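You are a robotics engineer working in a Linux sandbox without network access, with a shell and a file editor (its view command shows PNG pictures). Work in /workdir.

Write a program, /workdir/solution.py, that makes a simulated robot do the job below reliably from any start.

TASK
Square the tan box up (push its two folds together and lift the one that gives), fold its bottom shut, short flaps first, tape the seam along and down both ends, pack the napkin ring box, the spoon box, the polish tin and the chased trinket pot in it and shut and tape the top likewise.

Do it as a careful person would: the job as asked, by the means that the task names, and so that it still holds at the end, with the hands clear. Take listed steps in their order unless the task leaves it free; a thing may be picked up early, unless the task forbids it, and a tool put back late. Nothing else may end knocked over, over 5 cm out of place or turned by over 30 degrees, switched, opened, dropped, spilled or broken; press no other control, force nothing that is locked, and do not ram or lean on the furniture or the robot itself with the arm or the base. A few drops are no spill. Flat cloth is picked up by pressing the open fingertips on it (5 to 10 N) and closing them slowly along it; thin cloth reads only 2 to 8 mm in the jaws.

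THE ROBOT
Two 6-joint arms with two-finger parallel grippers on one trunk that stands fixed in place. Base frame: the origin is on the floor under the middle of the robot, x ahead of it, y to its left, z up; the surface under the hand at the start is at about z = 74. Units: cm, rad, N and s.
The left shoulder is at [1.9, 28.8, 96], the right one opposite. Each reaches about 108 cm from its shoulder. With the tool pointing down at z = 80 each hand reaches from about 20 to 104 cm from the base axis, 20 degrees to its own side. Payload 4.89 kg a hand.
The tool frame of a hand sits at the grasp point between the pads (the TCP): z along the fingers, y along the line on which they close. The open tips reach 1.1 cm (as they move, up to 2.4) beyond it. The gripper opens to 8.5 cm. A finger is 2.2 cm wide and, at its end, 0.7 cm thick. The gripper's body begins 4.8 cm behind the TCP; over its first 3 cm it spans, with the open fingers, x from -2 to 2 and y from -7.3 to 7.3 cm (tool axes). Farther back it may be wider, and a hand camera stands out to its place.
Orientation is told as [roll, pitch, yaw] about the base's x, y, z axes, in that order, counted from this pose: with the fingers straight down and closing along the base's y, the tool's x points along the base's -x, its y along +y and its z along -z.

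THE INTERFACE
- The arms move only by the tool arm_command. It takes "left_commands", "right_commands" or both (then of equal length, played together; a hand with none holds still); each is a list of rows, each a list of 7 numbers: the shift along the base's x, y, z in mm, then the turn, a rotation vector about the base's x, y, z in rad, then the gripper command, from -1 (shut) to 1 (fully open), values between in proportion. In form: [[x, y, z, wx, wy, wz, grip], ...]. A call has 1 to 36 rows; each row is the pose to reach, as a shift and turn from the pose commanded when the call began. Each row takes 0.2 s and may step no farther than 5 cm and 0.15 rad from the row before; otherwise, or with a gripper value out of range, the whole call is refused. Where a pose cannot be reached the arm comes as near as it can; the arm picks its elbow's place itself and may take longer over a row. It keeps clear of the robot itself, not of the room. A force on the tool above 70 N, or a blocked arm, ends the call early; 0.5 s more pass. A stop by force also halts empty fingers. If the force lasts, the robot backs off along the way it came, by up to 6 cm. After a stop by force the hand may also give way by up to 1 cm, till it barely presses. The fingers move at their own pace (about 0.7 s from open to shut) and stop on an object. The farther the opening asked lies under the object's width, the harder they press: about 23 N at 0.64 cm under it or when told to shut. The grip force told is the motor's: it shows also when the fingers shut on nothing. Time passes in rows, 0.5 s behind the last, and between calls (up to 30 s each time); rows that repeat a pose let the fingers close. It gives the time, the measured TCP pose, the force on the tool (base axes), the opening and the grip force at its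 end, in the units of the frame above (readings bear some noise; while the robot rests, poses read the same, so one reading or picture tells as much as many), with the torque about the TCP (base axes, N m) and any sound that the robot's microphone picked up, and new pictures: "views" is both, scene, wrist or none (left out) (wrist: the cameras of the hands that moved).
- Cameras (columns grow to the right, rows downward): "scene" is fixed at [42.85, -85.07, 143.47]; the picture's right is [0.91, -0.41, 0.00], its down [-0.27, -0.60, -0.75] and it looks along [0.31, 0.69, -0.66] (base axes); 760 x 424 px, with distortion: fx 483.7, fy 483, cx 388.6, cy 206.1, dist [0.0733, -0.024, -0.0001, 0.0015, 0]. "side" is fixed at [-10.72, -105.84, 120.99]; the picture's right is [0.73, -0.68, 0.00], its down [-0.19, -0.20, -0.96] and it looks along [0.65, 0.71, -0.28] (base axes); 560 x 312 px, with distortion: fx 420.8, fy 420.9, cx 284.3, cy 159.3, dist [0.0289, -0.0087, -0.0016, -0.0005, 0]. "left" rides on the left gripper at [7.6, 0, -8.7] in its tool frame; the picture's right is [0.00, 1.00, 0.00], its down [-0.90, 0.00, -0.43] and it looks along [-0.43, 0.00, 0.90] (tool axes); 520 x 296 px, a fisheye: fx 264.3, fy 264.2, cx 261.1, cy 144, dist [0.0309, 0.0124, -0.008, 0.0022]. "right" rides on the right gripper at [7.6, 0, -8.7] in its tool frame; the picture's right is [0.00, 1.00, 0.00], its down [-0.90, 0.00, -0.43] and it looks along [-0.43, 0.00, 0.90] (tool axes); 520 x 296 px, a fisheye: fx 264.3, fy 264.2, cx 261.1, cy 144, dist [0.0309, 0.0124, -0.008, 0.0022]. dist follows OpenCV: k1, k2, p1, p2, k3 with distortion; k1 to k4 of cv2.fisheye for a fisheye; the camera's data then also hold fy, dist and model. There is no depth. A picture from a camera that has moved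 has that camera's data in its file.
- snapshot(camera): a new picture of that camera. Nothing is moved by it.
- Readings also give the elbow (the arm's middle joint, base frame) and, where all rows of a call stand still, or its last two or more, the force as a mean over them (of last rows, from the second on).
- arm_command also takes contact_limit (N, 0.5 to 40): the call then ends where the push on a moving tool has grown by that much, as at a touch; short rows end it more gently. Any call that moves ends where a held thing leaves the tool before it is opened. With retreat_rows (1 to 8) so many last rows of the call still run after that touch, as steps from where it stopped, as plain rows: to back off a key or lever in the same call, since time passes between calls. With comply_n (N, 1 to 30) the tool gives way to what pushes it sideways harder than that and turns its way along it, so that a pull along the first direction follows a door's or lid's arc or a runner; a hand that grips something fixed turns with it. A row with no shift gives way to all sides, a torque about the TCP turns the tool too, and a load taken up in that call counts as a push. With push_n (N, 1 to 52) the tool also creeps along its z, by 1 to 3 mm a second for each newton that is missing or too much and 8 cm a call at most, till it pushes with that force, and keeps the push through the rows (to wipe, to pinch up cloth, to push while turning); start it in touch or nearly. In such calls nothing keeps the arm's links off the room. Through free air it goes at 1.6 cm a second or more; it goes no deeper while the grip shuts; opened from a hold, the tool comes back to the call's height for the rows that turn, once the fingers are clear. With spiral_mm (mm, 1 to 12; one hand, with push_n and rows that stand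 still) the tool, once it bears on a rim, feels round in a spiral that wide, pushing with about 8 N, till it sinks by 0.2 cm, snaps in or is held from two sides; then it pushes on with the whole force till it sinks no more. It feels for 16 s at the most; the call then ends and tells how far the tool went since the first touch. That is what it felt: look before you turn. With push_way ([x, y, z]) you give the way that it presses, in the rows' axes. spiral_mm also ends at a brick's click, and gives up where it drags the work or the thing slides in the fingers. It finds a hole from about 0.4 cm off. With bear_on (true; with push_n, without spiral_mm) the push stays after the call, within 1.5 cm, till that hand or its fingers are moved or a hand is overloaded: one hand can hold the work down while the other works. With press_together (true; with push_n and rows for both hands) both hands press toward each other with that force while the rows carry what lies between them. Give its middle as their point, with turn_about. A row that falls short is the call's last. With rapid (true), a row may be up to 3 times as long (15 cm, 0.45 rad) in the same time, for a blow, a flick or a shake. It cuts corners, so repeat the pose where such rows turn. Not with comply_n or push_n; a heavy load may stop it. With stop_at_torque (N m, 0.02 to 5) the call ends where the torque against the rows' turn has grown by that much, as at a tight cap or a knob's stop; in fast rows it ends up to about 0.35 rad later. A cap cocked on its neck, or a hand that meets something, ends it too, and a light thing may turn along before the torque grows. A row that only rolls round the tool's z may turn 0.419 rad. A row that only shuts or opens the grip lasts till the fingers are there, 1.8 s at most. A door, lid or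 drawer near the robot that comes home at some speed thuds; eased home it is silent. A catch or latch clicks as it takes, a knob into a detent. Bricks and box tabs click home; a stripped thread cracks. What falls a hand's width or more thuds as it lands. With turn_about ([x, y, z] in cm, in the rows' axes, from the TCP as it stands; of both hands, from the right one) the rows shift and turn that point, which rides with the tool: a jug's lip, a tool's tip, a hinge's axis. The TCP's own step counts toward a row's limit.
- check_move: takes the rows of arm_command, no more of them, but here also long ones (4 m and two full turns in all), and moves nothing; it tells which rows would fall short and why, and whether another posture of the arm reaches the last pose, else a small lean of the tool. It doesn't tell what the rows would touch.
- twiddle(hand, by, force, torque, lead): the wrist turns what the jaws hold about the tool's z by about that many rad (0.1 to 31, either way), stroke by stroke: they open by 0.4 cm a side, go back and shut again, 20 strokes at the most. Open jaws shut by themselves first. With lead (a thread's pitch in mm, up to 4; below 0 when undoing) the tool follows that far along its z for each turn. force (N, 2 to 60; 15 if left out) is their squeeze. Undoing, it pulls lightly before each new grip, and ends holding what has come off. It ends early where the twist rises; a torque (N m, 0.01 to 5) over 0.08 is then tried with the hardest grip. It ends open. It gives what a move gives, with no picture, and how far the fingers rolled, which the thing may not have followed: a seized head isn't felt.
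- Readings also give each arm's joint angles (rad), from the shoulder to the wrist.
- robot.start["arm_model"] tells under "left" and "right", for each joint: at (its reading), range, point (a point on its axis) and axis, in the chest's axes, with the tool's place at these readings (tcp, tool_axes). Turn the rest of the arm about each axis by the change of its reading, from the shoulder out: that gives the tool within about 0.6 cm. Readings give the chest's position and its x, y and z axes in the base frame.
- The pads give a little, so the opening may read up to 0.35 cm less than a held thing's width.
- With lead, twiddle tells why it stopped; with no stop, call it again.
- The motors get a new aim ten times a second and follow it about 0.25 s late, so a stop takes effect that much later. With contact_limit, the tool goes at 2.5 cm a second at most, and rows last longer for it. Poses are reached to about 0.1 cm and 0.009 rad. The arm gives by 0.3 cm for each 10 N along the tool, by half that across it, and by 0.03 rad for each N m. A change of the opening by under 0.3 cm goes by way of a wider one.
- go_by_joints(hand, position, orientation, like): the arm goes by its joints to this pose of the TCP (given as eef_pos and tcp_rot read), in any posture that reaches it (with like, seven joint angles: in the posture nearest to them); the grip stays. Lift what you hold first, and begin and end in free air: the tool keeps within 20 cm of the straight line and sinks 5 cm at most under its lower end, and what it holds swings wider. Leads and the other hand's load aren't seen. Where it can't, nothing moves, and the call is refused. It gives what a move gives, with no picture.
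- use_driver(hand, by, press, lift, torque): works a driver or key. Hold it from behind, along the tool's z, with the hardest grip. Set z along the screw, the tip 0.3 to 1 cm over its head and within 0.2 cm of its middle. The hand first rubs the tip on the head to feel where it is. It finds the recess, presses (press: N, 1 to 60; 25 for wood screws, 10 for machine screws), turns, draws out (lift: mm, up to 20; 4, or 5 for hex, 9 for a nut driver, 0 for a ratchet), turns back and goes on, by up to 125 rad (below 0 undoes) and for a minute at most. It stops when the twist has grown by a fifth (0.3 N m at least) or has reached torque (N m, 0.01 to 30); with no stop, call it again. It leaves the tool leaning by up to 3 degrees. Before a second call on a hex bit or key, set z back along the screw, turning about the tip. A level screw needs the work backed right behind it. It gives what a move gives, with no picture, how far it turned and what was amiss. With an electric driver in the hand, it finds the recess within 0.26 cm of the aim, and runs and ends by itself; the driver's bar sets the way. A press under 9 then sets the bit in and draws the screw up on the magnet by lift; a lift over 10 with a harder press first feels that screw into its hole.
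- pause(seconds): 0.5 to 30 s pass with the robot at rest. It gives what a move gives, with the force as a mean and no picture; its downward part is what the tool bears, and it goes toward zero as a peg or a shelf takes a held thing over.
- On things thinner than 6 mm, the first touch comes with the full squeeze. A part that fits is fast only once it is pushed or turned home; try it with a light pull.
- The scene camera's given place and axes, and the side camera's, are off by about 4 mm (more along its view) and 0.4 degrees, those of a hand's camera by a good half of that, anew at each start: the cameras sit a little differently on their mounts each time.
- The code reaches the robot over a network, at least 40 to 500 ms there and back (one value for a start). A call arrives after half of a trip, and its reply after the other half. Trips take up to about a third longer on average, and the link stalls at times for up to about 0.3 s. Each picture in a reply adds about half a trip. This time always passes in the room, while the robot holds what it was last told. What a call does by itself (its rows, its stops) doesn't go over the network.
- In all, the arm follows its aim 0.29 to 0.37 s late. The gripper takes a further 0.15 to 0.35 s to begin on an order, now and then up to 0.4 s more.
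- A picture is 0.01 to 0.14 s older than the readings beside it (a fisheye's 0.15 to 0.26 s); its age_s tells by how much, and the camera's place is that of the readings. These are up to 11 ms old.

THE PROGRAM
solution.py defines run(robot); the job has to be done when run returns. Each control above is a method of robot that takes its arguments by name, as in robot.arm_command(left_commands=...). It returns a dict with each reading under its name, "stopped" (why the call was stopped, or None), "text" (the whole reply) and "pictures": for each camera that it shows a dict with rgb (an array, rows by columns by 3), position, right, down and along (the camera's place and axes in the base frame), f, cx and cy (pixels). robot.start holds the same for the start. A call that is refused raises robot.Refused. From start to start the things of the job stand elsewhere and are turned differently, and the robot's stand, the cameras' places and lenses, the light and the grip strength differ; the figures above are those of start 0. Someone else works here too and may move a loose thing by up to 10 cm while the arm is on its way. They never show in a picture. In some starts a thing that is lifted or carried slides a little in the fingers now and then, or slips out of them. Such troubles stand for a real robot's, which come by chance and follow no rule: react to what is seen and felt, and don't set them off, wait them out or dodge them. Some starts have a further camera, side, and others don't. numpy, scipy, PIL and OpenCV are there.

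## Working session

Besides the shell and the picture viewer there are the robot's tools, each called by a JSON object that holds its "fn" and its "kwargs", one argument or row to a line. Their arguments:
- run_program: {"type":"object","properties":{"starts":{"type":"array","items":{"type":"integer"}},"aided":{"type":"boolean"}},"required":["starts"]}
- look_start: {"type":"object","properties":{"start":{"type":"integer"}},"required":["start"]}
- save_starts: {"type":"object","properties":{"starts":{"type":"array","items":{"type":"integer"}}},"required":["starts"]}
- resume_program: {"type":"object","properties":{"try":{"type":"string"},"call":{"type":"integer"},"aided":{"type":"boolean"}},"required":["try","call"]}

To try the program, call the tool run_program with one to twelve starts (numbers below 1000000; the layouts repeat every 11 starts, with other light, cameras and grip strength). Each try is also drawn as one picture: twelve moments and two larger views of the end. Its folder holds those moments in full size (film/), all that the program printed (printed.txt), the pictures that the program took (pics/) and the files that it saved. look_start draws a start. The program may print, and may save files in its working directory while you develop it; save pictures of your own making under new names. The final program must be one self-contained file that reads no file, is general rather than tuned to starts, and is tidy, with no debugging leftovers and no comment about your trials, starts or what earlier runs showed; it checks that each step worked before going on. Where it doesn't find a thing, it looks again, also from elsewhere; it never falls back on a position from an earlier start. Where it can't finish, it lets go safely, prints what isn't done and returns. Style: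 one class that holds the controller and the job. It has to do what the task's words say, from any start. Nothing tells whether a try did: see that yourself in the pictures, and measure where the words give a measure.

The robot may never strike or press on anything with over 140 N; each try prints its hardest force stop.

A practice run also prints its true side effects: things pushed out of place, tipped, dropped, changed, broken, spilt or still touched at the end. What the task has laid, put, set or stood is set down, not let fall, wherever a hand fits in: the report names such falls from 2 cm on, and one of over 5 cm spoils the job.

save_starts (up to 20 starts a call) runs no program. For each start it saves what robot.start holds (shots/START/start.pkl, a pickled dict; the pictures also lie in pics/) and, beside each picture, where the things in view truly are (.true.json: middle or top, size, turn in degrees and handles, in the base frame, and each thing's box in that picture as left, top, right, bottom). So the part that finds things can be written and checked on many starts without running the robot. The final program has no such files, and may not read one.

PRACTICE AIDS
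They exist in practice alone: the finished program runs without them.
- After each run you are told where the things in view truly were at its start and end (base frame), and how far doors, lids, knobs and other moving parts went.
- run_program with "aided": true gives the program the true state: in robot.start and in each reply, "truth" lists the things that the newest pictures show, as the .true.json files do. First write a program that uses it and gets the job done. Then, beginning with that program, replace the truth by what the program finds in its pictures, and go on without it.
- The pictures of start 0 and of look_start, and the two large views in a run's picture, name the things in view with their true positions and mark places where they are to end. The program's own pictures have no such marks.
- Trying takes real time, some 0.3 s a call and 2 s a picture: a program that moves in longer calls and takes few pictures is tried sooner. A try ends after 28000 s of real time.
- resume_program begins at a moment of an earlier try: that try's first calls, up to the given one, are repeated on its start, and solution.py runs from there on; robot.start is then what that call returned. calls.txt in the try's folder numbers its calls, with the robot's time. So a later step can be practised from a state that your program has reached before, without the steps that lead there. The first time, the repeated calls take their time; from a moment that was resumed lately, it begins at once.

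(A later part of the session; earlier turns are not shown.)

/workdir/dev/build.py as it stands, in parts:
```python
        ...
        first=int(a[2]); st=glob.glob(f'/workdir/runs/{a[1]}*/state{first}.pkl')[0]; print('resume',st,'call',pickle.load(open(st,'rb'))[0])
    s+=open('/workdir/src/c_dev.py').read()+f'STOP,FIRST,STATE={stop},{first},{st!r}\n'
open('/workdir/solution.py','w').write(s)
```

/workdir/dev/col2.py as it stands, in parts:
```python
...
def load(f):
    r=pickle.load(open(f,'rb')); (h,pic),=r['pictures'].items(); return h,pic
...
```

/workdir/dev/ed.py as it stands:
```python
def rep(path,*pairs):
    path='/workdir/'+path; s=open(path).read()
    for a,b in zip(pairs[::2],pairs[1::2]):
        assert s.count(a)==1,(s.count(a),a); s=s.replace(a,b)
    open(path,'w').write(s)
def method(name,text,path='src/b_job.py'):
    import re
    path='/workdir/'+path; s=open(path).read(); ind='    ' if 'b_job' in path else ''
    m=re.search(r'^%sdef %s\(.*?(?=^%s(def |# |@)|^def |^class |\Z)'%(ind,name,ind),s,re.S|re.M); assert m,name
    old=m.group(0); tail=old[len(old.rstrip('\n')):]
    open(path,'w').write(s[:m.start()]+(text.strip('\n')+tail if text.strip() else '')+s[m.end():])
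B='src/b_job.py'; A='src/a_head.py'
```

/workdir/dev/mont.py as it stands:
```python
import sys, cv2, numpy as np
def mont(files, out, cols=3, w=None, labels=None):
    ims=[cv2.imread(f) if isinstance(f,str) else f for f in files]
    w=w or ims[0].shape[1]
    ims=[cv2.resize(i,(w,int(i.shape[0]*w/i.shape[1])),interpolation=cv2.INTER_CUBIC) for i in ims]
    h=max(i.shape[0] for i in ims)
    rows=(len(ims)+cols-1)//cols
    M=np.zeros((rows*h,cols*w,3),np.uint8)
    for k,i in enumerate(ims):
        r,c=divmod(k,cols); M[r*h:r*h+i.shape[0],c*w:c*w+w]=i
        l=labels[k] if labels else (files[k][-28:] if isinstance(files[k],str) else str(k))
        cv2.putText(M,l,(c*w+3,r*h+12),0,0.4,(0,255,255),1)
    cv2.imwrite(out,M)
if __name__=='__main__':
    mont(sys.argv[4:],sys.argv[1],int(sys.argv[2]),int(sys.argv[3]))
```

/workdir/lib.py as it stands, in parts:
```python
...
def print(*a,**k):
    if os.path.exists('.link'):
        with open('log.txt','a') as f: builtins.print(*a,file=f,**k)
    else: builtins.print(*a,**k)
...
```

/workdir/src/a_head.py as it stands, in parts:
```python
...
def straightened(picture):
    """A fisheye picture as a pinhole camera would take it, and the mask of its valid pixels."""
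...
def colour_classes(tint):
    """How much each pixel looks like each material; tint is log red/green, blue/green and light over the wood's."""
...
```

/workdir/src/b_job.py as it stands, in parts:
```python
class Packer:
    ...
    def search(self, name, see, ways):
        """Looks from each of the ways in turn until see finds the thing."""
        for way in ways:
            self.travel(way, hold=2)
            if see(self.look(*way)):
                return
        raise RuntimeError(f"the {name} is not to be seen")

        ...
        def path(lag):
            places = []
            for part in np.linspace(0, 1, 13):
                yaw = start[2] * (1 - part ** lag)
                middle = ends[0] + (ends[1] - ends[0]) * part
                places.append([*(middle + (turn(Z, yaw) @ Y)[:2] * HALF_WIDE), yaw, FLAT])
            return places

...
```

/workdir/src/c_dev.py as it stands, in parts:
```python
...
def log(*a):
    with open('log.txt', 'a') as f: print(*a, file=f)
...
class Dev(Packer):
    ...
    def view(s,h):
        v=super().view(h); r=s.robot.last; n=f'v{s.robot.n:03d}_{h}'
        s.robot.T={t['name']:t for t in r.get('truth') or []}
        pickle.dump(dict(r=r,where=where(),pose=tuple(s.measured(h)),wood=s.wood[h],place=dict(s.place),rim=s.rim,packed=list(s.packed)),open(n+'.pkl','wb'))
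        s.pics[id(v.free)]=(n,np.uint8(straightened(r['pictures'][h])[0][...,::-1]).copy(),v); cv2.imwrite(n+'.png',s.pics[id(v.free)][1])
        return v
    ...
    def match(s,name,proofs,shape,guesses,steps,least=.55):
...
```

```bash
cd /workdir; ls runs | tail -4; grep "===\|SEE\|GRIP\|heard\|leant\|!!!" runs/039_start9/log.txt | grep -v "heard: rip$" | cut -c1-190
```

```text
039_start5
039_start6
039_start8
039_start9
=== step 0 find the things (call 0) 16:58:21
   SEE tape gun [ 74.65 -57.14   9.61] c=0.79 
   SEE tan box [ 81.19 -12.59   0.61   2.  ] c=0.94 TRUE {} None 
   SEE leaflet [119.36 -20.48  -2.01] c=0.67 
   SEE napkin ring box [92.65  5.32 68.28] c=0.94 TRUE [92.8, 5.6, 76.2] -109.0 0
   SEE spoon box [ 73.94  26.06 142.12] c=0.90 TRUE [73.9, 26.4, 75.3] 142.0 0
   SEE polish tin [84.57 23.49  0.  ] c=0.85 TRUE [85.1, 23.8, 75.5] 87.0 0
   SEE chased trinket pot [72.09  1.79  0.  ] c=0.92 TRUE [72.3, 2.1, 75.9] 171.0 0
=== step 1 make room (call 3) 16:58:27
   SEE napkin ring box [92.96  5.57 71.04] c=0.89 TRUE [92.8, 5.6, 76.2] -109.0 0
   SEE chased trinket pot [72.04  2.01  0.  ] c=0.95 TRUE [72.3, 2.1, 75.9] 171.0 0
=== step 2 draw the carton in (call 23) 16:59:18
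   SEE tan box [ 81.19 -12.69   0.77   2.  ] c=0.96 TRUE {} None 
   SEE tan box [74.59 -7.23 -0.42  2.  ] c=0.96 TRUE {} None 
=== step 3 open the carton (call 37) 16:59:55
   SEE tan box [74.75 -7.36  0.09 30.92] c=0.97 TRUE [74.8 -7.2 74.2] 0.0 leftW=31.9 rightW=31.9
=== step 4 square the carton up (call 48) 17:00:41
   SEE tan box [74.95 -7.16 -0.78 90.89] c=0.97 TRUE [74.8 -7.1 74.2] 0.0 leftW=90.2 rightW=90.2
=== step 5 stand it bottom up (call 60) 17:01:32
   SEE tan box [73.77 -7.26 -0.95  0.    4.12 -2.25  0.    2.38] c=0.92 TRUE [74.   -7.05 87.1 ] 0.0 leftW=89.7 rightW=89.7
=== step 6 fold the short flaps of the bottom (call 70) 17:02:03
   SEE tan box [73.88 -6.94 -0.55 -1.66 88.   88.    2.86  0.26] c=0.93 TRUE [74.  -6.8 87.1] 0.0 leftB=81.7 leftW=88.2 rightB=89.1 rightW=88.2
=== step 7 turn the box for taping the bottom (call 79) 17:02:43
   SEE tan box [ 74.07 -11.08  51.49  -0.12  88.    88.     0.61  -1.46] c=0.94 TRUE [ 74.05 -11.05  87.1 ] 53.0 leftB=81.6 leftW=89.2 rightB=88.9 rightW=89.2
=== step 8 fold the long flaps of the bottom (call 89) 17:03:11
   SEE tan box [ 74.1  -10.93  50.94   0.8   88.    88.     8.36   5.89] c=0.94 TRUE [ 74.15 -10.85  87.1 ] 52.0 backB=7.5 frontB=7 frontT=1.2 leftB=81.7 leftW=89.7 rightB=88.9 rightW=89.7
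   SEE tan box [ 74.14 -10.97  50.76   0.24  88.    88.     5.68   2.54] c=0.95 TRUE [ 74.1 -10.9  87.1] 52.0 backB=4.2 frontB=3.9 frontT=1.1 leftB=91.3 leftW=89.6 rightB=91.6 rightW=89.6
   SEE tan box [ 73.93 -11.12  50.43   1.97  88.    88.    52.06  50.8 ] c=0.96 TRUE [ 74.   -11.05  87.1 ] 51.0 backB=50.1 frontB=50.9 frontT=1.3 leftB=91.2 leftW=90.2 rightB=91.5 rightW=90
=== step 9 tape the bottom (call 114) 17:15:02
   SEE tape gun [ 75.04 -56.78   9.4 ] c=0.94 TRUE [75.0, -56.9, 76.9] 10.0 0
   GRIP [ 4.15 -0.05  0.68 44.  ] [-0.26 -0.02 -0.07] [ 9.05  1.8  -0.07] True
   GRIP [ 4.19 -0.13  0.68 44.16] [-0.29 -0.02 -0.14] [ 9.11  1.76 -0.04] True
140 [371] tape/lay_tape/roll r [ 74.2 -12.1 113.3] F[ 1 -1  3] g2.2 heard: rip, rip
146 [388] tape/lay_tape/roll r [ 69.3  -7.9 112.7] F[0 0 4] g2.2 heard: rip, rip
147 [392] tape/lay_tape/roll r [ 63.6  -3.3 111.2] F[ 1 -1  5] g2.2 heard: rip, rip
148 [396] tape/lay_tape/roll r [ 58.4   1.  108.9] F[0 0 5] g2.2 heard: rip, rip
156 [421] tape/lay_tape/roll r [ 57.    2.2 104.7] F[-7  6 -2] g2.2 heard: snap
   SEE tan box [ 74.08 -11.19  51.14   0.    90.    90.    90.    90.  ] c=0.96 TRUE [ 74.15 -10.95  87.1 ] 52.0 backB=90.4 frontB=90.3 leftB=91.6 leftW=90.2 rightB=91.5 rightW=90.2
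=== step 10 turn the box back (call 171) 17:19:30
   SEE tan box [74.03 -7.09 -0.52  0.   90.   90.   90.   90.  ] c=0.97 TRUE [74.15 -7.   87.1 ] 0.0 backB=90.4 frontB=90.3 leftB=91.2 leftW=90.2 rightB=91.5 rightW=90.2
=== step 11 lay the box on its side (call 181) 17:20:01
=== step 12 stand it top up (call 188) 17:20:34
   SEE tan box [73.9  -7.22  0.27  0.    1.94  3.45  2.68 -1.82] c=0.96 TRUE [74.  -7.1 79.7] 0.0 backT=1.2 leftW=90.2 rightW=90.2
=== step 13 pack the polish tin (call 198) 17:28:17
   SEE polish tin [84.95 23.67  0.  ] c=0.88 TRUE [85.1, 23.8, 75.5] 87.0 0
   SEE polish tin [75.62  0.4   0.  ] c=0.46 TRUE [75.9, 0.2, 76.2] 177.0 0
   SEE tan box [73.99 -7.21  0.06  0.    4.39  4.06  2.6  -1.12] c=0.97 TRUE [74.  -7.1 79.7] 0.0 backT=1.2 leftW=90.2 rightW=90.2
=== step 14 pack the chased trinket pot (call 216) 17:29:13
   SEE chased trinket pot [67.83 17.92  0.  ] c=0.80 TRUE [68.0, 18.1, 75.9] 170.0 0
   SEE polish tin [75.64  0.37  0.  ] c=0.55 TRUE [75.9, 0.2, 76.2] 177.0 0
   SEE chased trinket pot [ 70.52 -14.45   0.  ] c=0.90 TRUE [70.7, -15.1, 76.6] 97.0 0
   SEE tan box [73.95 -7.31 -0.14  0.    3.22  4.39  2.58  1.5 ] c=0.96 TRUE [74.  -7.1 79.7] 0.0 backT=1.2 leftW=90.2 rightW=90.2
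=== step 15 pack the spoon box (call 234) 17:30:09
   SEE spoon box [ 73.67  26.36 -38.19] c=0.93 TRUE [73.9, 26.4, 75.3] 142.0 0
   SEE polish tin [75.6   0.32  0.  ] c=0.68 TRUE [75.9, 0.2, 76.2] 177.0 0
   SEE chased trinket pot [ 70.09 -14.44   0.  ] c=0.66 TRUE [70.7, -15.1, 76.6] 97.0 0
   SEE spoon box [76.16 -9.84 89.05] c=0.70 TRUE [76.6, -9.8, 76.0] 89.0 3
   SEE tan box [73.96 -7.26  0.46  0.    4.32  4.19  2.9   2.58] c=0.95 TRUE [74.  -7.1 79.7] 0.0 backT=1.2 leftW=90.2 rightW=90.2
=== step 16 pack the napkin ring box (call 252) 17:31:05
   SEE napkin ring box [ 91.86  18.26 221.4 ] c=0.80 TRUE [92.0, 18.0, 76.2] -139.0 0
   SEE polish tin [75.57  0.39  0.  ] c=0.45 TRUE [75.9, 0.2, 76.2] 177.0 0
   SEE chased trinket pot [ 70.06 -14.43   0.  ] c=0.64 TRUE [70.7, -15.1, 76.6] 97.0 0
   SEE spoon box [76.64 -9.9  88.58] c=0.71 TRUE [76.9, -9.9, 76.0] 87.0 3
   SEE napkin ring box [69.57 -6.02 90.69] c=0.90 TRUE [70.0, -6.2, 76.9] 91.0 0
   SEE tan box [73.98 -7.27 -0.02  0.    4.35  4.23  3.01  2.45] c=0.95 TRUE [74.  -7.1 79.7] 0.0 backT=1.2 leftW=90.2 rightW=90.2
=== step 17 fold the short flaps of the top (call 271) 17:32:13
   SEE tan box [73.93 -7.32 -0.38  0.   88.   88.    1.69  0.56] c=0.93 TRUE [74.  -7.2 79.7] 0.0 backT=1.2 leftT=84.3 leftW=90.2 rightT=85.7 rightW=90.2
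=== step 18 turn the box for taping the top (call 280) 17:33:01
   SEE tan box [ 74.01 -11.17  51.69   0.    88.    88.     1.79   0.35] c=0.93 TRUE [ 74.  -11.   79.7] 52.0 backT=1.2 leftT=84.2 leftW=90.2 rightT=85.6 rightW=90.2
=== step 19 fold the long flaps of the top (call 290) 17:33:34
   SEE tan box [ 73.94 -11.24  51.81   0.    88.    88.    53.02  54.51] c=0.93 TRUE [ 73.95 -10.95  79.7 ] 52.0 backT=50.3 frontT=49.7 leftT=87.1 leftW=90.1 rightT=87.1 rightW=90.1
=== step 20 tape the top (call 299) 17:34:22
   SEE tape gun [ 74.56 -56.95   9.12] c=0.94 TRUE [74.5, -57.1, 76.9] 9.0 0
   GRIP [ 4.17  0.06  0.56 44.  ] [-0.25  0.04 -0.07] [ 9.16  1.71 -0.03] True
   GRIP [ 4.15  0.02  0.56 44.35] [-0.18 -0.03 -0.11] [9.11 1.71 0.  ] True
326 [940] tape/lay_tape/roll r [ 74.2 -12.  105.9] F[ 0 -1  3] g2.2 heard: rip, rip
332 [956] tape/lay_tape/roll r [ 69.2  -8.1 105.3] F[1 0 4] g2.2 heard: rip, rip
333 [960] tape/lay_tape/roll r [ 63.4  -3.6 103.8] F[ 0 -1  4] g2.2 heard: rip, rip
334 [964] tape/lay_tape/roll r [ 58.    0.7 101.6] F[0 0 6] g2.2 heard: rip, rip
342 [986] tape/lay_tape/roll r [56.6  1.8 97.4] F[-7  6 -3] g2.2 heard: snap
   SEE tan box [ 74.05 -11.27  51.91   0.    90.    90.    90.    90.  ] c=0.95 TRUE [ 74.05 -11.05  79.7 ] 52.0 backT=90.2 frontT=90.3 leftT=90 leftW=90.1 rightT=90
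```

View /workdir/runs/039_start9/film.png

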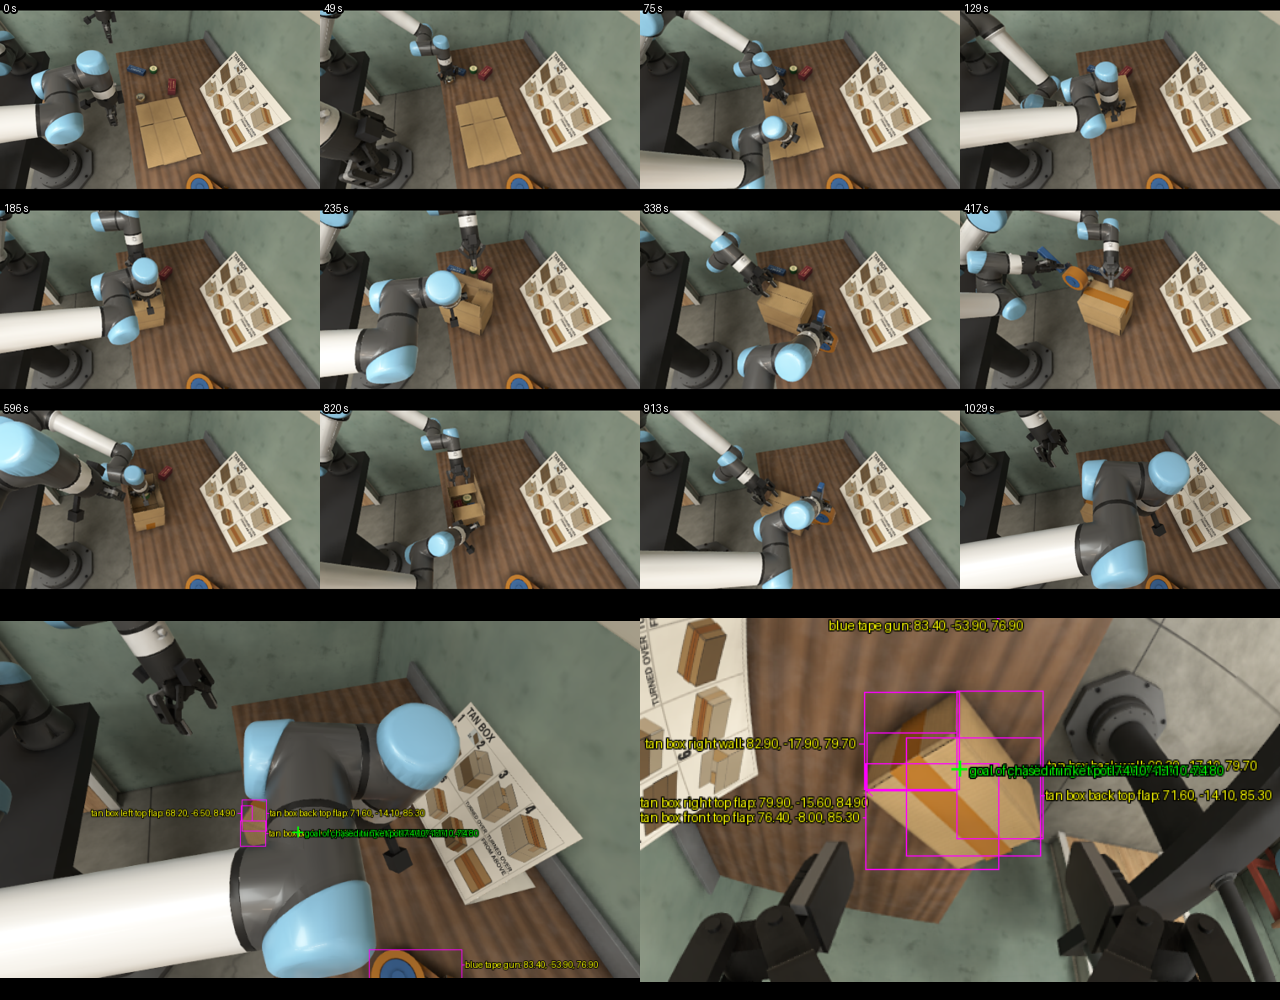

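```bash
cd /workdir && for d in runs/039_*; do echo "$d: $(ls $d | wc -l) files; $(grep === $d/log.txt 2>/dev/null| tail -1); $(tail -1 $d/log.txt 2>/dev/null | cut -c1-100)"; cat $d/printed.txt 2>/dev/null | tail -3 | cut -c1-200; done; free -m; nproc; ps aux --sort=-rss | head -5 | cut -c1-150; python3 dev/mont.py dev/m.png 3 640 $(ls runs/039_start9/v*.png | grep -E "v(170|171|356|357|213|268)")
```

```text
runs/039_start0: 83 files; === step 10 turn the box back (call 194) 17:20:40; 197 [524] swivel_box/carry_box l [63.  -2.8 88.4] F[-5  3  1] g6.0 r [ 83.8 -19.   88.3] F[ 5 -4 -1]
runs/039_start1: 83 files; === step 13 pack the polish tin (call 195) 17:20:41; 196 [510] pack/pick/travel l [68.7 34.  85.1] F[0 0 0] g7.4
runs/039_start10: 42 files; === step 7 turn the box for taping the bottom (call 68) 17:03:31; 76 [183] swivel_box/find_box/travel l [ 61.3   7.4 117.6] F[0 0 0] g8.5 r [ 61.3 -29.2 117.6] F[0 0 
runs/039_start2: 78 files; === step 9 tape the bottom (call 129) 17:15:55; 185 [495] tape/find_box/travel l [ 60.3   8.1 117.5] F[0 1 0] g8.5 r [ 60.4 -28.4 117.6] F[0 0 0] g8
runs/039_start3: 47 files; === step 7 turn the box for taping the bottom (call 78) 17:03:19; 86 [215] swivel_box/find_box/travel l [ 61.2   7.2 117.5] F[0 0 0] g8.5 r [ 61.2 -29.4 117.5] F[-1  
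runs/039_start4: 82 files; === step 13 pack the polish tin (call 181) 17:20:29; !!! TROUBLE the polish tin slipped out of the fingers
Trying again, because the polish tin slipped out of the fingers.
runs/039_start5: 39 files; === step 4 square the carton up (call 79) 17:03:11; 88 [203] square_carton r [ 73.2 -25.4  88. ] F[ 0 -1  0] g6.0
Trying again, because the spoon box slipped out of the fingers.
runs/039_start6: 69 files; === step 9 tape the bottom (call 118) 17:15:37; 171 [514] tape/find_box/travel l [ 60.3  11.9 117.5] F[0 0 0] g8.5 r [ 60.4 -24.9 117.5] F[0 0 0] g8
Trying again, because the spoon box slipped out of the fingers.
runs/039_start8: 42 files; === step 5 stand it bottom up (call 98) 17:03:27; 104 [241] stand_bottom_up/tip_box/carry_box l [74.7  7.4 88. ] F[1 0 0] g6.0 r [ 74.4 -21.4  88.1] F
runs/039_start9: 156 files; === step 20 tape the top (call 299) 17:34:22; 355 [1027] tape/check_tape/travel l [ 58.1   1.3 109.8] F[0 0 0] g8.5 r [ 80.6 -33.4 110.1] F[0 0 0]
The box is packed, and taped at the bottom and the top.
               total        used        free      shared  buff/cache   available
Mem:            3984         305        3753          13          98        3678
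Swap:              0           0           0
2
USER       PID %CPU %MEM    VSZ   RSS TTY      STAT START   TIME COMMAND
root         1  0.4  0.3  65988 13848 ?        S<Ll 13:24   1:04 /process_api --firecracker-init --addr 0.0.0.0:2024 --max-ws-buffer-size 32768 --bloc
agent    15617  0.0  0.1   7112  4236 ?        R    17:47   0:00 ps aux --sort=-rss
agent      444  0.0  0.0   6200  3596 ?        Ss   13:24   0:00 bash /dev/fd/3
```

View /workdir/dev/m.png

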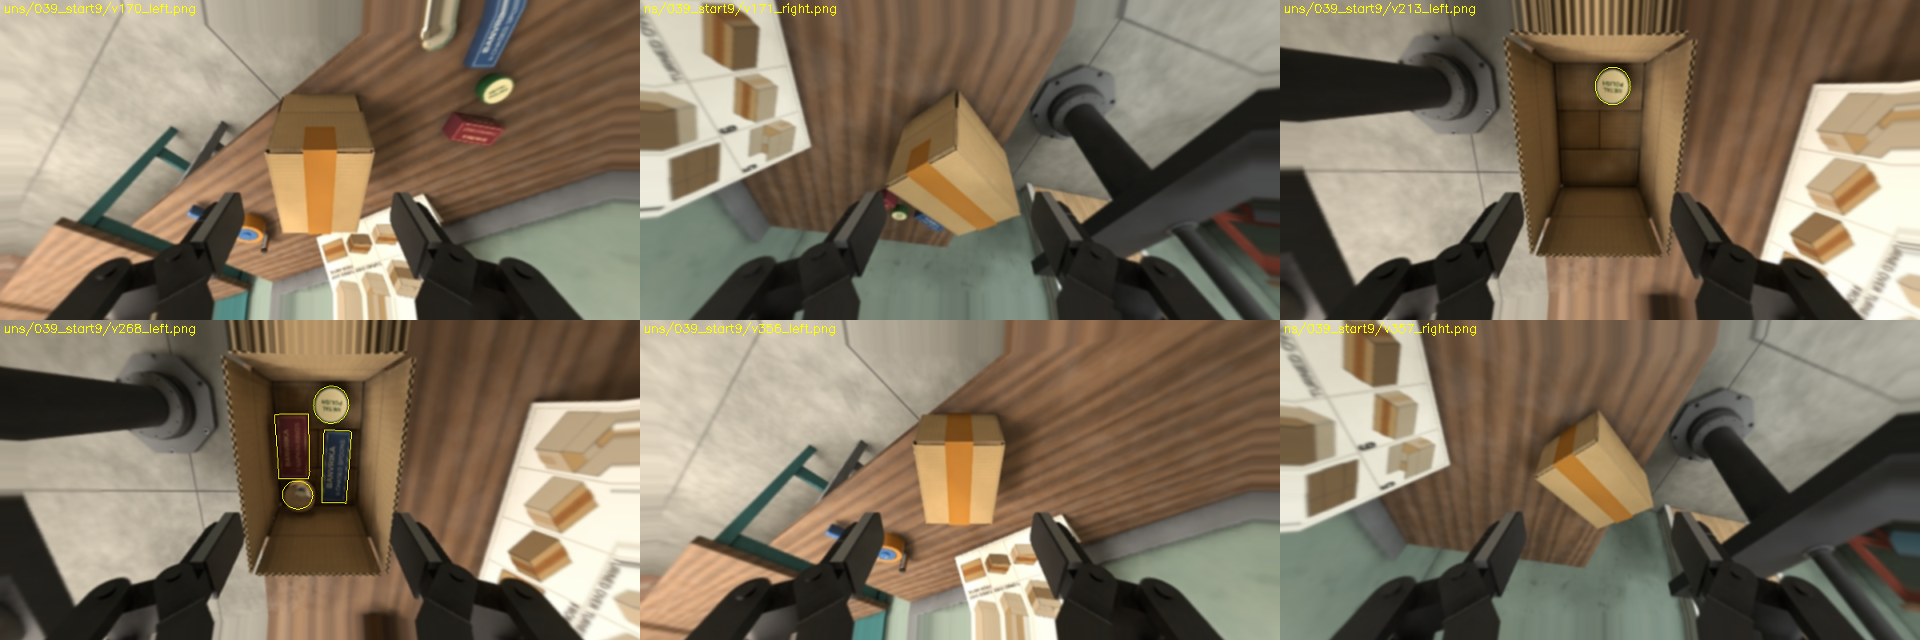

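```bash
cd /workdir && python3 - <<'EOF'
import sys; sys.path[:0]=['/workdir/dev']
from ed import *
rep('src/c_dev.py',"""        s.pics[id(v.free)]=(n,""","""        s.pics=dict(list(s.pics.items())[-2:])
        s.pics[id(v.free)]=(n,""")
EOF
cat > dev/sum.py <<'EOF'
"""anomalies in the logs of some runs"""
import sys,re,glob,numpy as np
for pat in sys.argv[1:]:
  for d in sorted(glob.glob(f'/workdir/runs/{pat}*')):
    L=open(d+'/log.txt').read().split('\n'); out=[]; last=''
    steps=[(int(m[1]),int(m[2])) for l in L if (m:=re.match(r'=== step (\d+).*call (\d+)',l))]
    for l in L:
        if m:=re.match(r'(\d+) \[',l): last=m[1]
        if m:=re.match(r'   SEE (.*?) \[(.*?)\] c=(\S+)(?: TRUE \[(.*?)\] ?(\S*) ?(\S*))?',l):
            p=np.array(m[2].split(),float); c=float(m[3]); e=0
            if m[4]: e=np.hypot(*(p[:2]-np.array(m[4].replace(',',' ').split(),float)[:2]))
            if c<{'tan box':.88,'leaflet':.5}.get(m[1],.6) or e>.8: out.append(f'{last} SEE {m[1][:6]} {p.round(1)[:4]} c={c} err={e:.1f} '+(f'tilt {m[6]}' if m[1]!='tan box' else ''))
        elif '!!!' in l or 'False' in l: out.append(l[:120])
        elif re.match(r'\d',l):
            F=[np.linalg.norm(np.array(f.split(),float)) for f in re.findall(r'F\[(.*?)\]',l)]
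            t=re.sub(r'heard: (rip(, )?)+|heard: snap','',l)
            if max(F,default=0)>33 or re.search('heard|leant|short|blocked|left the tool',t) or 'stopped' in t and 'set_down' not in t: out.append(re.sub(r'the force on the tool changed.*','TOUCH',re.sub(r' +',' ',l))[:170])
    print(d[14:],'steps',' '.join(f'{a}:{c-b}' for (a,b),(_,c) in zip(steps,steps[1:]+[(0,int(last))])))
    for o in out: print('    ',o)
EOF
python3 dev/sum.py 039
```

```text
039_start0 steps 0:3 1:30 2:24 3:11 4:13 5:10 6:9 7:10 8:25 9:59 10:3
     61 [140] open_carton r [ 73. -32.8 76.7] F[ 0 -37 2] g6.0
     92 [224] fold_short_flaps/fold_flaps/travel l [ 72.9 11.2 104.1] F[0 0 0] g0.0 r [ 73.4 -24.4 104. ] F[ 0 -1 0] g0.0
     93 [226] fold_short_flaps/fold_flaps l [72.9 10.1 99.3] F[-1 0 0] g0.0 r [ 73.4 -23.5 99.1] F[0 0 0] g0.0
     94 [232] fold_short_flaps/fold_flaps l [73.1 1.2 97.7] F[0 3 2] g0.0 r [ 73.3 -14.6 97.6] F[ 1 -1 4] g0.0
     96 [243] fold_short_flaps/fold_flaps l [73.1 1.2 91.8] F[ 1 -2 2] g0.0 r [ 73.4 -14.5 91.6] F[0 2 3] g0.0
     97 [246] fold_short_flaps/fold_flaps l [ 73. 2.6 105.3] F[0 0 0] g0.0 r [ 73.4 -16. 105.1] F[ 0 -1 0] g0.0
     98 [249] fold_short_flaps/find_box/travel l [ 60.4 11.6 117.7] F[0 0 0] g8.5 r [ 60.3 -25. 117.2] F[-1 -1 0] g8.5
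     113 [284] fold_long_flaps/fold_flaps l [ 77.8 -4.2 100. ] F[ 2 4 -1] g0.0 r [ 68.9 -17.6 99.8] F[-4 -4 -1] g0.0 stopped in row 19 (left hand): TOUCH
     118 [295] fold_long_flaps/fold_short_flaps/fold_flaps/travel l [ 60.2 0.9 104. ] F[1 0 1] g0.0 r [ 86.7 -22.2 104. ] F[0 0 0] g0.0
     119 [297] fold_long_flaps/fold_short_flaps/fold_flaps l [61.1 0.4 99.2] F[0 0 0] g0.0 r [ 85.9 -21.5 99.1] F[ 0 -1 1] g0.0
     120 [303] fold_long_flaps/fold_short_flaps/fold_flaps l [68.2 -5.3 97.6] F[0 0 0] g0.0 r [ 78.9 -15.5 97.5] F[0 0 1] g0.0
     122 [316] fold_long_flaps/fold_short_flaps/fold_flaps l [67.4 -5.3 91.4] F[ 1 -1 3] g0.0 r [ 79.6 -15.8 91.2] F[-1 1 2] g0.0
     123 [320] fold_long_flaps/fold_short_flaps/fold_flaps l [ 66.9 -4.3 105.5] F[0 0 0] g0.0 r [ 80.2 -16.7 105.1] F[ 0 -1 -1] g0.0
     124 [323] fold_long_flaps/fold_short_flaps/find_box/travel l [ 61. 7.7 117.6] F[0 0 0] g8.5 r [ 60.6 -28.8 117.3] F[-1 0 0] g8.5
039_start1 steps 0:3 1:30 2:14 3:11 4:12 5:10 6:9 7:10 8:9 9:60 10:10 11:7 12:10 13:1
     51 [114] open_carton r [ 73.6 -33.2 76.8] F[ 0 -33 1] g6.0
     81 [196] fold_short_flaps/fold_flaps/travel l [ 73.4 11.1 103.8] F[0 0 0] g0.0 r [ 73.9 -25.2 104.2] F[0 0 0] g0.0
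     82 [198] fold_short_flaps/fold_flaps l [73.5 10. 99.4] F[0 0 0] g0.0 r [ 73.7 -24.2 99.2] F[-1 1 1] g0.0
     83 [204] fold_short_flaps/fold_flaps l [73.6 1. 97.9] F[-1 2 4] g0.0 r [ 73.7 -15.3 97.7] F[ 1 -1 4] g0.0
     85 [215] fold_short_flaps/fold_flaps l [73.6 1. 92.1] F[ 1 -2 3] g0.0 r [ 73.8 -15.2 91.9] F[-1 2 3] g0.0
     86 [218] fold_short_flaps/fold_flaps l [ 73.7 2.5 105.5] F[1 0 1] g0.0 r [ 73.6 -16.6 105.3] F[0 0 0] g0.0
     87 [221] fold_short_flaps/find_box/travel l [ 60.9 11.5 117.6] F[-1 0 0] g8.5 r [ 60.8 -25.6 117.6] F[0 0 0] g8.5
039_start10 steps 0:3 1:10 2:13 3:11 4:12 5:10 6:9 7:8
     30 [61] open_carton r [ 75.2 -32.7 76.7] F[ 1 -38 2] g6.0
     60 [140] fold_short_flaps/fold_flaps/travel l [ 73.9 10.6 103.9] F[0 0 0] g0.0 r [ 73.8 -25.1 103.9] F[0 1 0] g0.0
     61 [142] fold_short_flaps/fold_flaps l [74. 9.5 99.1] F[-1 0 0] g0.0 r [ 73.8 -24. 99.1] F[0 0 0] g0.0
     62 [148] fold_short_flaps/fold_flaps l [74. 0.6 97.6] F[0 3 2] g0.0 r [ 73.9 -15.1 97.6] F[ 0 -2 3] g0.0
     64 [158] fold_short_flaps/fold_flaps l [73.9 0.5 91.8] F[ 0 -1 3] g0.0 r [ 73.9 -15.1 91.8] F[0 2 3] g0.0
     65 [162] fold_short_flaps/fold_flaps l [ 74.1 1.9 105.4] F[-1 0 -1] g0.0 r [ 73.7 -16.6 105.2] F[1 0 0] g0.0
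     66 [164] fold_short_flaps/find_box/travel l [ 61. 10.9 117.4] F[-1 1 0] g8.5 r [ 61.1 -25.6 117.3] F[0 0 0] g8.5
039_start2 steps 0:3 1:37 2:12 3:11 4:12 5:10 6:9 7:10 8:25 9:56
     17 [34] clear_bench/park/pick l [64.6 12.5 78.9] F[0 0 2] g7.4 stopped in row 9 (left hand): TOUCH
     86 [204] fold_short_flaps/fold_flaps/travel l [ 72.5 10.9 104.1] F[0 0 0] g0.0 r [ 72.6 -24.3 104. ] F[ 0 1 -1] g0.0
     87 [206] fold_short_flaps/fold_flaps l [72.3 10. 99.4] F[0 0 0] g0.0 r [ 72.7 -23.5 99.2] F[ 0 0 -1] g0.0
     88 [212] fold_short_flaps/fold_flaps l [72.4 1.1 97.8] F[1 2 2] g0.0 r [ 72.5 -14.7 97.6] F[ 0 -3 2] g0.0
     90 [223] fold_short_flaps/fold_flaps l [72.5 1. 91.9] F[ 0 -1 3] g0.0 r [ 72.6 -14.8 91.8] F[0 2 4] g0.0
     91 [226] fold_short_flaps/fold_flaps l [ 72.4 2.5 105.3] F[-1 0 0] g0.0 r [ 72.3 -16.2 105.1] F[1 0 0] g0.0
     92 [228] fold_short_flaps/find_box/travel l [ 60. 11.4 117.4] F[-1 1 0] g8.5 r [ 59.7 -25. 117.3] F[0 0 0] g8.5
     107 [261] fold_long_flaps/fold_flaps l [76.9 -4.7 99.7] F[1 3 2] g0.0 r [ 69.1 -16.3 99.5] F[-1 -2 3] g0.0 stopped in row 22 (left hand): TOUCH
     112 [272] fold_long_flaps/fold_short_flaps/fold_flaps/travel l [ 59.7 1.7 104.4] F[ 0 0 -1] g0.0 r [ 86.4 -21.7 104. ] F[1 1 0] g0.0
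     113 [273] fold_long_flaps/fold_short_flaps/fold_flaps l [60.6 0.8 99.5] F[1 0 1] g0.0 r [ 85.7 -21.1 99.1] F[0 0 0] g0.0
     114 [280] fold_long_flaps/fold_short_flaps/fold_flaps l [67.8 -4.7 98. ] F[ 1 -1 1] g0.0 r [ 78.7 -15.5 97.7] F[0 0 0] g0.0
     116 [293] fold_long_flaps/fold_short_flaps/fold_flaps l [67. -4.7 91.8] F[ 1 -2 3] g0.0 r [ 79.4 -15.4 91.6] F[-1 2 3] g0.0
     117 [296] fold_long_flaps/fold_short_flaps/fold_flaps l [ 66.5 -3.8 105.6] F[0 0 0] g0.0 r [ 80. -16.5 105.4] F[0 0 1] g0.0
     118 [300] fold_long_flaps/fold_short_flaps/find_box/travel l [ 60.4 8.3 117.9] F[0 0 0] g8.5 r [ 60.4 -28.7 117.5] F[-1 0 0] g8.5
039_start3 steps 0:3 1:20 2:13 3:11 4:12 5:10 6:9 7:8
     40 [89] open_carton r [ 73.9 -32.6 76.6] F[ 0 -34 1] g6.0
     70 [171] fold_short_flaps/fold_flaps/travel l [ 73.4 11. 103.9] F[0 0 0] g0.0 r [ 74.1 -24.9 104. ] F[0 0 1] g0.0
     71 [172] fold_short_flaps/fold_flaps l [73.5 10.1 99.1] F[-1 0 1] g0.0 r [ 74.1 -23.8 99.1] F[0 0 0] g0.0
     72 [178] fold_short_flaps/fold_flaps l [73.6 1. 97.7] F[-1 3 3] g0.0 r [ 74.1 -14.8 97.6] F[ 1 -4 3] g0.0
     74 [189] fold_short_flaps/fold_flaps l [73.6 1.1 91.8] F[ 0 -2 4] g0.0 r [ 74. -14.9 91.9] F[1 2 3] g0.0
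     75 [192] fold_short_flaps/fold_flaps l [ 73.6 2.4 105.3] F[0 1 0] g0.0 r [ 74.1 -16.3 105.2] F[ 0 -1 0] g0.0
     76 [195] fold_short_flaps/find_box/travel l [ 60.9 11.7 117.6] F[-1 0 0] g8.5 r [ 61.1 -25.4 117.6] F[-1 0 0] g8.5
039_start4 steps 0:3 1:20 2:13 3:11 4:12 5:10 6:9 7:10 8:9 9:57 10:10 11:7 12:10 13:7
     40 [94] open_carton r [ 73.1 -32.3 76.8] F[ 0 -35 1] g6.1
     70 [182] fold_short_flaps/fold_flaps/travel l [ 73.4 10.4 104. ] F[0 1 0] g0.0 r [ 72.9 -25.1 104.1] F[0 0 0] g0.0
     71 [184] fold_short_flaps/fold_flaps l [73.4 9.5 99.2] F[0 0 0] g0.0 r [ 72.9 -24.1 99.3] F[0 1 1] g0.0
     72 [190] fold_short_flaps/fold_flaps l [73.3 0.5 97.7] F[1 3 3] g0.0 r [ 73. -15.1 97.8] F[-1 -3 3] g0.0
     74 [201] fold_short_flaps/fold_flaps l [73.2 0.4 91.9] F[ 1 -2 3] g0.0 r [ 73. -15.2 91.9] F[0 2 3] g0.0
     75 [204] fold_short_flaps/fold_flaps l [ 73.3 1.9 105.3] F[0 0 0] g0.0 r [ 73. -16.6 105.4] F[0 0 0] g0.0
     76 [207] fold_short_flaps/find_box/travel l [ 60.3 11. 117.5] F[0 0 0] g8.5 r [ 60.2 -25.7 117.6] F[-1 0 0] g8.5
     188 [521] pack/travel l [89.8 15.9 97.4] F[ 0 0 -1] g0.0 stopped in row 8 (left hand): the held thing left the tool; the commanded pose is now the measured one
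     !!! TROUBLE the polish tin slipped out of the fingers
039_start5 steps 0:3 1:22 1:20 2:23 3:11 4:9
     1 SEE tan bo [  85.9  -27.3 -125.4    2. ] c=0.98 err=15.2 
     21 [41] clear_bench/park/put_aside/set_down l [79.9 20.2 79.6] F[ 0 0 -1] g0.0 stopped in row 3 (left hand): the held thing left the tool; the commanded pose is now the m
     !!! TROUBLE the spoon box slipped out of the fingers
     46 SEE tan bo [  85.8  -27.3 -125.6    2. ] c=0.98 err=15.2 
     72 [154] open_carton r [ 73.6 -32.8 76.8] F[ 2 -37 2] g6.0
039_start6 steps 0:3 1:31 1:10 2:12 3:11 4:13 5:10 6:9 7:10 8:9 9:53
     30 [70] clear_bench/park/put_aside/travel l [81.9 20.6 84.2] F[-1 1 0] g0.0 stopped in row 8 (left hand): the held thing left the tool; the commanded pose is now the meas
     !!! TROUBLE the spoon box slipped out of the fingers
     60 [152] open_carton r [ 74. -28.6 76.7] F[ 1 -36 1] g6.0
     91 [249] fold_short_flaps/fold_flaps/travel l [ 72.8 15.4 104. ] F[ 1 -1 0] g0.0 r [ 73. -20.3 104. ] F[ 0 0 -1] g0.0
     92 [251] fold_short_flaps/fold_flaps l [72.8 14.2 99.2] F[ 0 0 -1] g0.0 r [ 73.1 -19.2 99.1] F[0 0 0] g0.0
     93 [258] fold_short_flaps/fold_flaps l [72.8 5.4 97.6] F[1 3 2] g0.0 r [ 73. -10.3 97.6] F[ 0 -2 3] g0.0
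     95 [269] fold_short_flaps/fold_flaps l [72.8 5.3 91.9] F[ 0 -2 3] g0.0 r [ 73. -10.3 91.8] F[0 1 3] g0.0
     96 [273] fold_short_flaps/fold_flaps l [ 72.7 6.6 105.2] F[-1 1 0] g0.0 r [ 73. -11.6 105.2] F[ 0 -1 1] g0.0
     97 [276] fold_short_flaps/find_box/travel l [ 60.1 15.8 117.4] F[0 0 0] g8.5 r [ 60.1 -20.7 117.4] F[-1 0 0] g8.5
039_start8 steps 0:3 1:57 2:13 3:11 4:14 5:6
     1 SEE napkin [102.3  -4.3  20.9] c=0.95 err=1.3 tilt 0
     1 SEE spoon  [ 88.8   6.2 -19.2] c=0.9 err=1.1 tilt 0
     1 SEE polish [71.5  4.   0. ] c=0.84 err=0.9 tilt 0
     1 SEE chased [86.  -4.5  0. ] c=0.9 err=1.0 tilt 0
     25 [54] clear_bench/park/pick/slide l [101. -4. 80.8] F[0 1 1] g0.0 stopped in row 26 (left hand): TOUCH
     77 [166] open_carton r [ 74.3 -33. 76.8] F[ 0 -34 1] g6.0
039_start9 steps 0:3 1:20 2:14 3:11 4:12 5:10 6:9 7:10 8:25 9:57 10:10 11:7 12:10 13:18 14:18 15:18 16:19 17:9 18:10 19:9 20:56
     41 [94] open_carton r [ 74.5 -32.8 76.7] F[ 1 -37 2] g6.0
     71 [177] fold_short_flaps/fold_flaps/travel l [ 74.1 10.6 104. ] F[0 0 1] g0.0 r [ 73.5 -25.1 103.9] F[-1 0 0] g0.0
     72 [179] fold_short_flaps/fold_flaps l [74. 9.4 99.2] F[ 0 -1 0] g0.0 r [ 73.5 -24.1 99.1] F[2 0 0] g0.0
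     73 [185] fold_short_flaps/fold_flaps l [73.9 0.6 97.6] F[0 3 2] g0.0 r [ 73.7 -15.1 97.5] F[ 0 -2 3] g0.0
     75 [196] fold_short_flaps/fold_flaps l [73.9 0.6 91.8] F[ 0 -2 2] g0.0 r [ 73.6 -15.2 91.9] F[0 2 4] g0.0
     76 [199] fold_short_flaps/fold_flaps l [ 74. 1.9 105.4] F[0 0 0] g0.0 r [ 73.7 -16.5 105.2] F[0 1 0] g0.0
     77 [202] fold_short_flaps/find_box/travel l [ 61. 11. 117.5] F[0 0 0] g8.5 r [ 60.8 -25.5 117.4] F[-1 0 0] g8.5
     92 [233] fold_long_flaps/fold_flaps l [78.4 -4.4 99.9] F[4 4 0] g0.0 r [ 70.1 -17.2 100. ] F[-4 -4 0] g0.0 stopped in row 20 (left hand): TOUCH
     97 [242] fold_long_flaps/fold_short_flaps/fold_flaps/travel l [ 60.8 0.8 103.9] F[-1 0 0] g0.0 r [ 87.4 -22.7 104. ] F[ 0 -1 0] g0.0
     98 [244] fold_long_flaps/fold_short_flaps/fold_flaps l [61.6 0. 99.1] F[0 1 0] g0.0 r [ 86.6 -21.9 99.2] F[0 0 1] g0.0
     99 [250] fold_long_flaps/fold_short_flaps/fold_flaps l [68.7 -5.6 97.5] F[ 1 0 -1] g0.0 r [ 79.5 -16.2 97.6] F[0 0 0] g0.0
     101 [262] fold_long_flaps/fold_short_flaps/fold_flaps l [67.9 -5.6 91.4] F[ 2 -1 3] g0.0 r [ 80.4 -16.3 91.4] F[-2 1 3] g0.0
     102 [265] fold_long_flaps/fold_short_flaps/fold_flaps l [ 67.4 -4.7 105.3] F[0 0 0] g0.0 r [ 80.8 -17.2 105.4] F[0 0 0] g0.0
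     103 [269] fold_long_flaps/fold_short_flaps/find_box/travel l [ 61.3 7.5 117.5] F[0 0 0] g8.5 r [ 61.3 -29.3 117.5] F[-1 0 0] g8.5
     212 SEE polish [75.6  0.4  0. ] c=0.46 err=0.3 tilt 0
     230 SEE polish [75.6  0.4  0. ] c=0.55 err=0.3 tilt 0
     248 SEE chased [ 70.1 -14.4   0. ] c=0.66 err=0.9 tilt 0
     267 SEE polish [75.6  0.4  0. ] c=0.45 err=0.4 tilt 0
     267 SEE chased [ 70.1 -14.4   0. ] c=0.64 err=0.9 tilt 0
     272 [788] fold_short_flaps/fold_flaps/travel l [74. 10.6 96.7] F[-1 0 1] g0.0 r [ 73.9 -25. 96.6] F[0 0 0] g0.0
     273 [790] fold_short_flaps/fold_flaps l [74. 9.6 91.9] F[0 0 0] g0.0 r [ 74. -23.9 91.8] F[0 1 0] g0.0
     274 [796] fold_short_flaps/fold_flaps l [74. 0.6 90.3] F[-1 3 2] g0.0 r [ 74. -15.2 90.2] F[ 0 -4 2] g0.0
     276 [808] fold_short_flaps/fold_flaps l [74. 0.6 84.6] F[-1 -2 3] g0.0 r [ 74. -15.2 84.5] F[0 2 3] g0.0
     277 [811] fold_short_flaps/fold_flaps l [74. 2. 97.9] F[0 0 0] g0.0 r [ 74. -16.5 97.9] F[0 0 0] g0.0
     278 [814] fold_short_flaps/find_box/travel l [ 61.2 11. 117.6] F[0 0 0] g8.5 r [ 61.2 -25.6 117.6] F[-1 0 0] g8.6
```

```bash
cd /workdir && sed -i "s/heard|leant|short|/heard|leant|short by|/; s/max(F,default=0)>33/max(F,default=0)>(45 if 'open_carton' in l else 33)/; s/or e>.8:/or 14>e>(1.5 if int(last)<4 else 1) or e>16:/" dev/sum.py && cat > /tmp/t.py <<'EOF'
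import sys; sys.path[:0]=['/workdir/dev']
from off import *
import mont
ims=[]
for f in ('035_start7/v190_right','039_start9/v213_left','039_start9/v268_left','037_start7/v258_right'):
    d=pickle.load(open(f'runs/{f}.pkl','rb'))
    rgb,valid=straightened(d['r']['pictures'][f.split('_')[-1]]); log=np.log(rgb+3)
    t=np.dstack([log[...,0]-log[...,1],log[...,2]-log[...,1],log.mean(2)])-d['wood']
    red,blue,light=np.moveaxis(t,-1,0); warm,cool=red+blue/2,blue-red/2; C=colour_classes(t)
    g=lambda a:cv2.cvtColor(np.uint8(np.clip(a,0,1)*255),cv2.COLOR_GRAY2BGR)[30:330,260:540]
    ims+=[np.uint8(rgb[30:330,260:540,::-1]),g(-warm*3),g(light-cv2.blur(light,(71,71))),g(C['tin']),g(C['gleam']),g(C['red']),g(C['blue'])]
mont.mont(ims,'dev/m.png',7,220)
EOF
python3 /tmp/t.py
```

```text
(no output)
```

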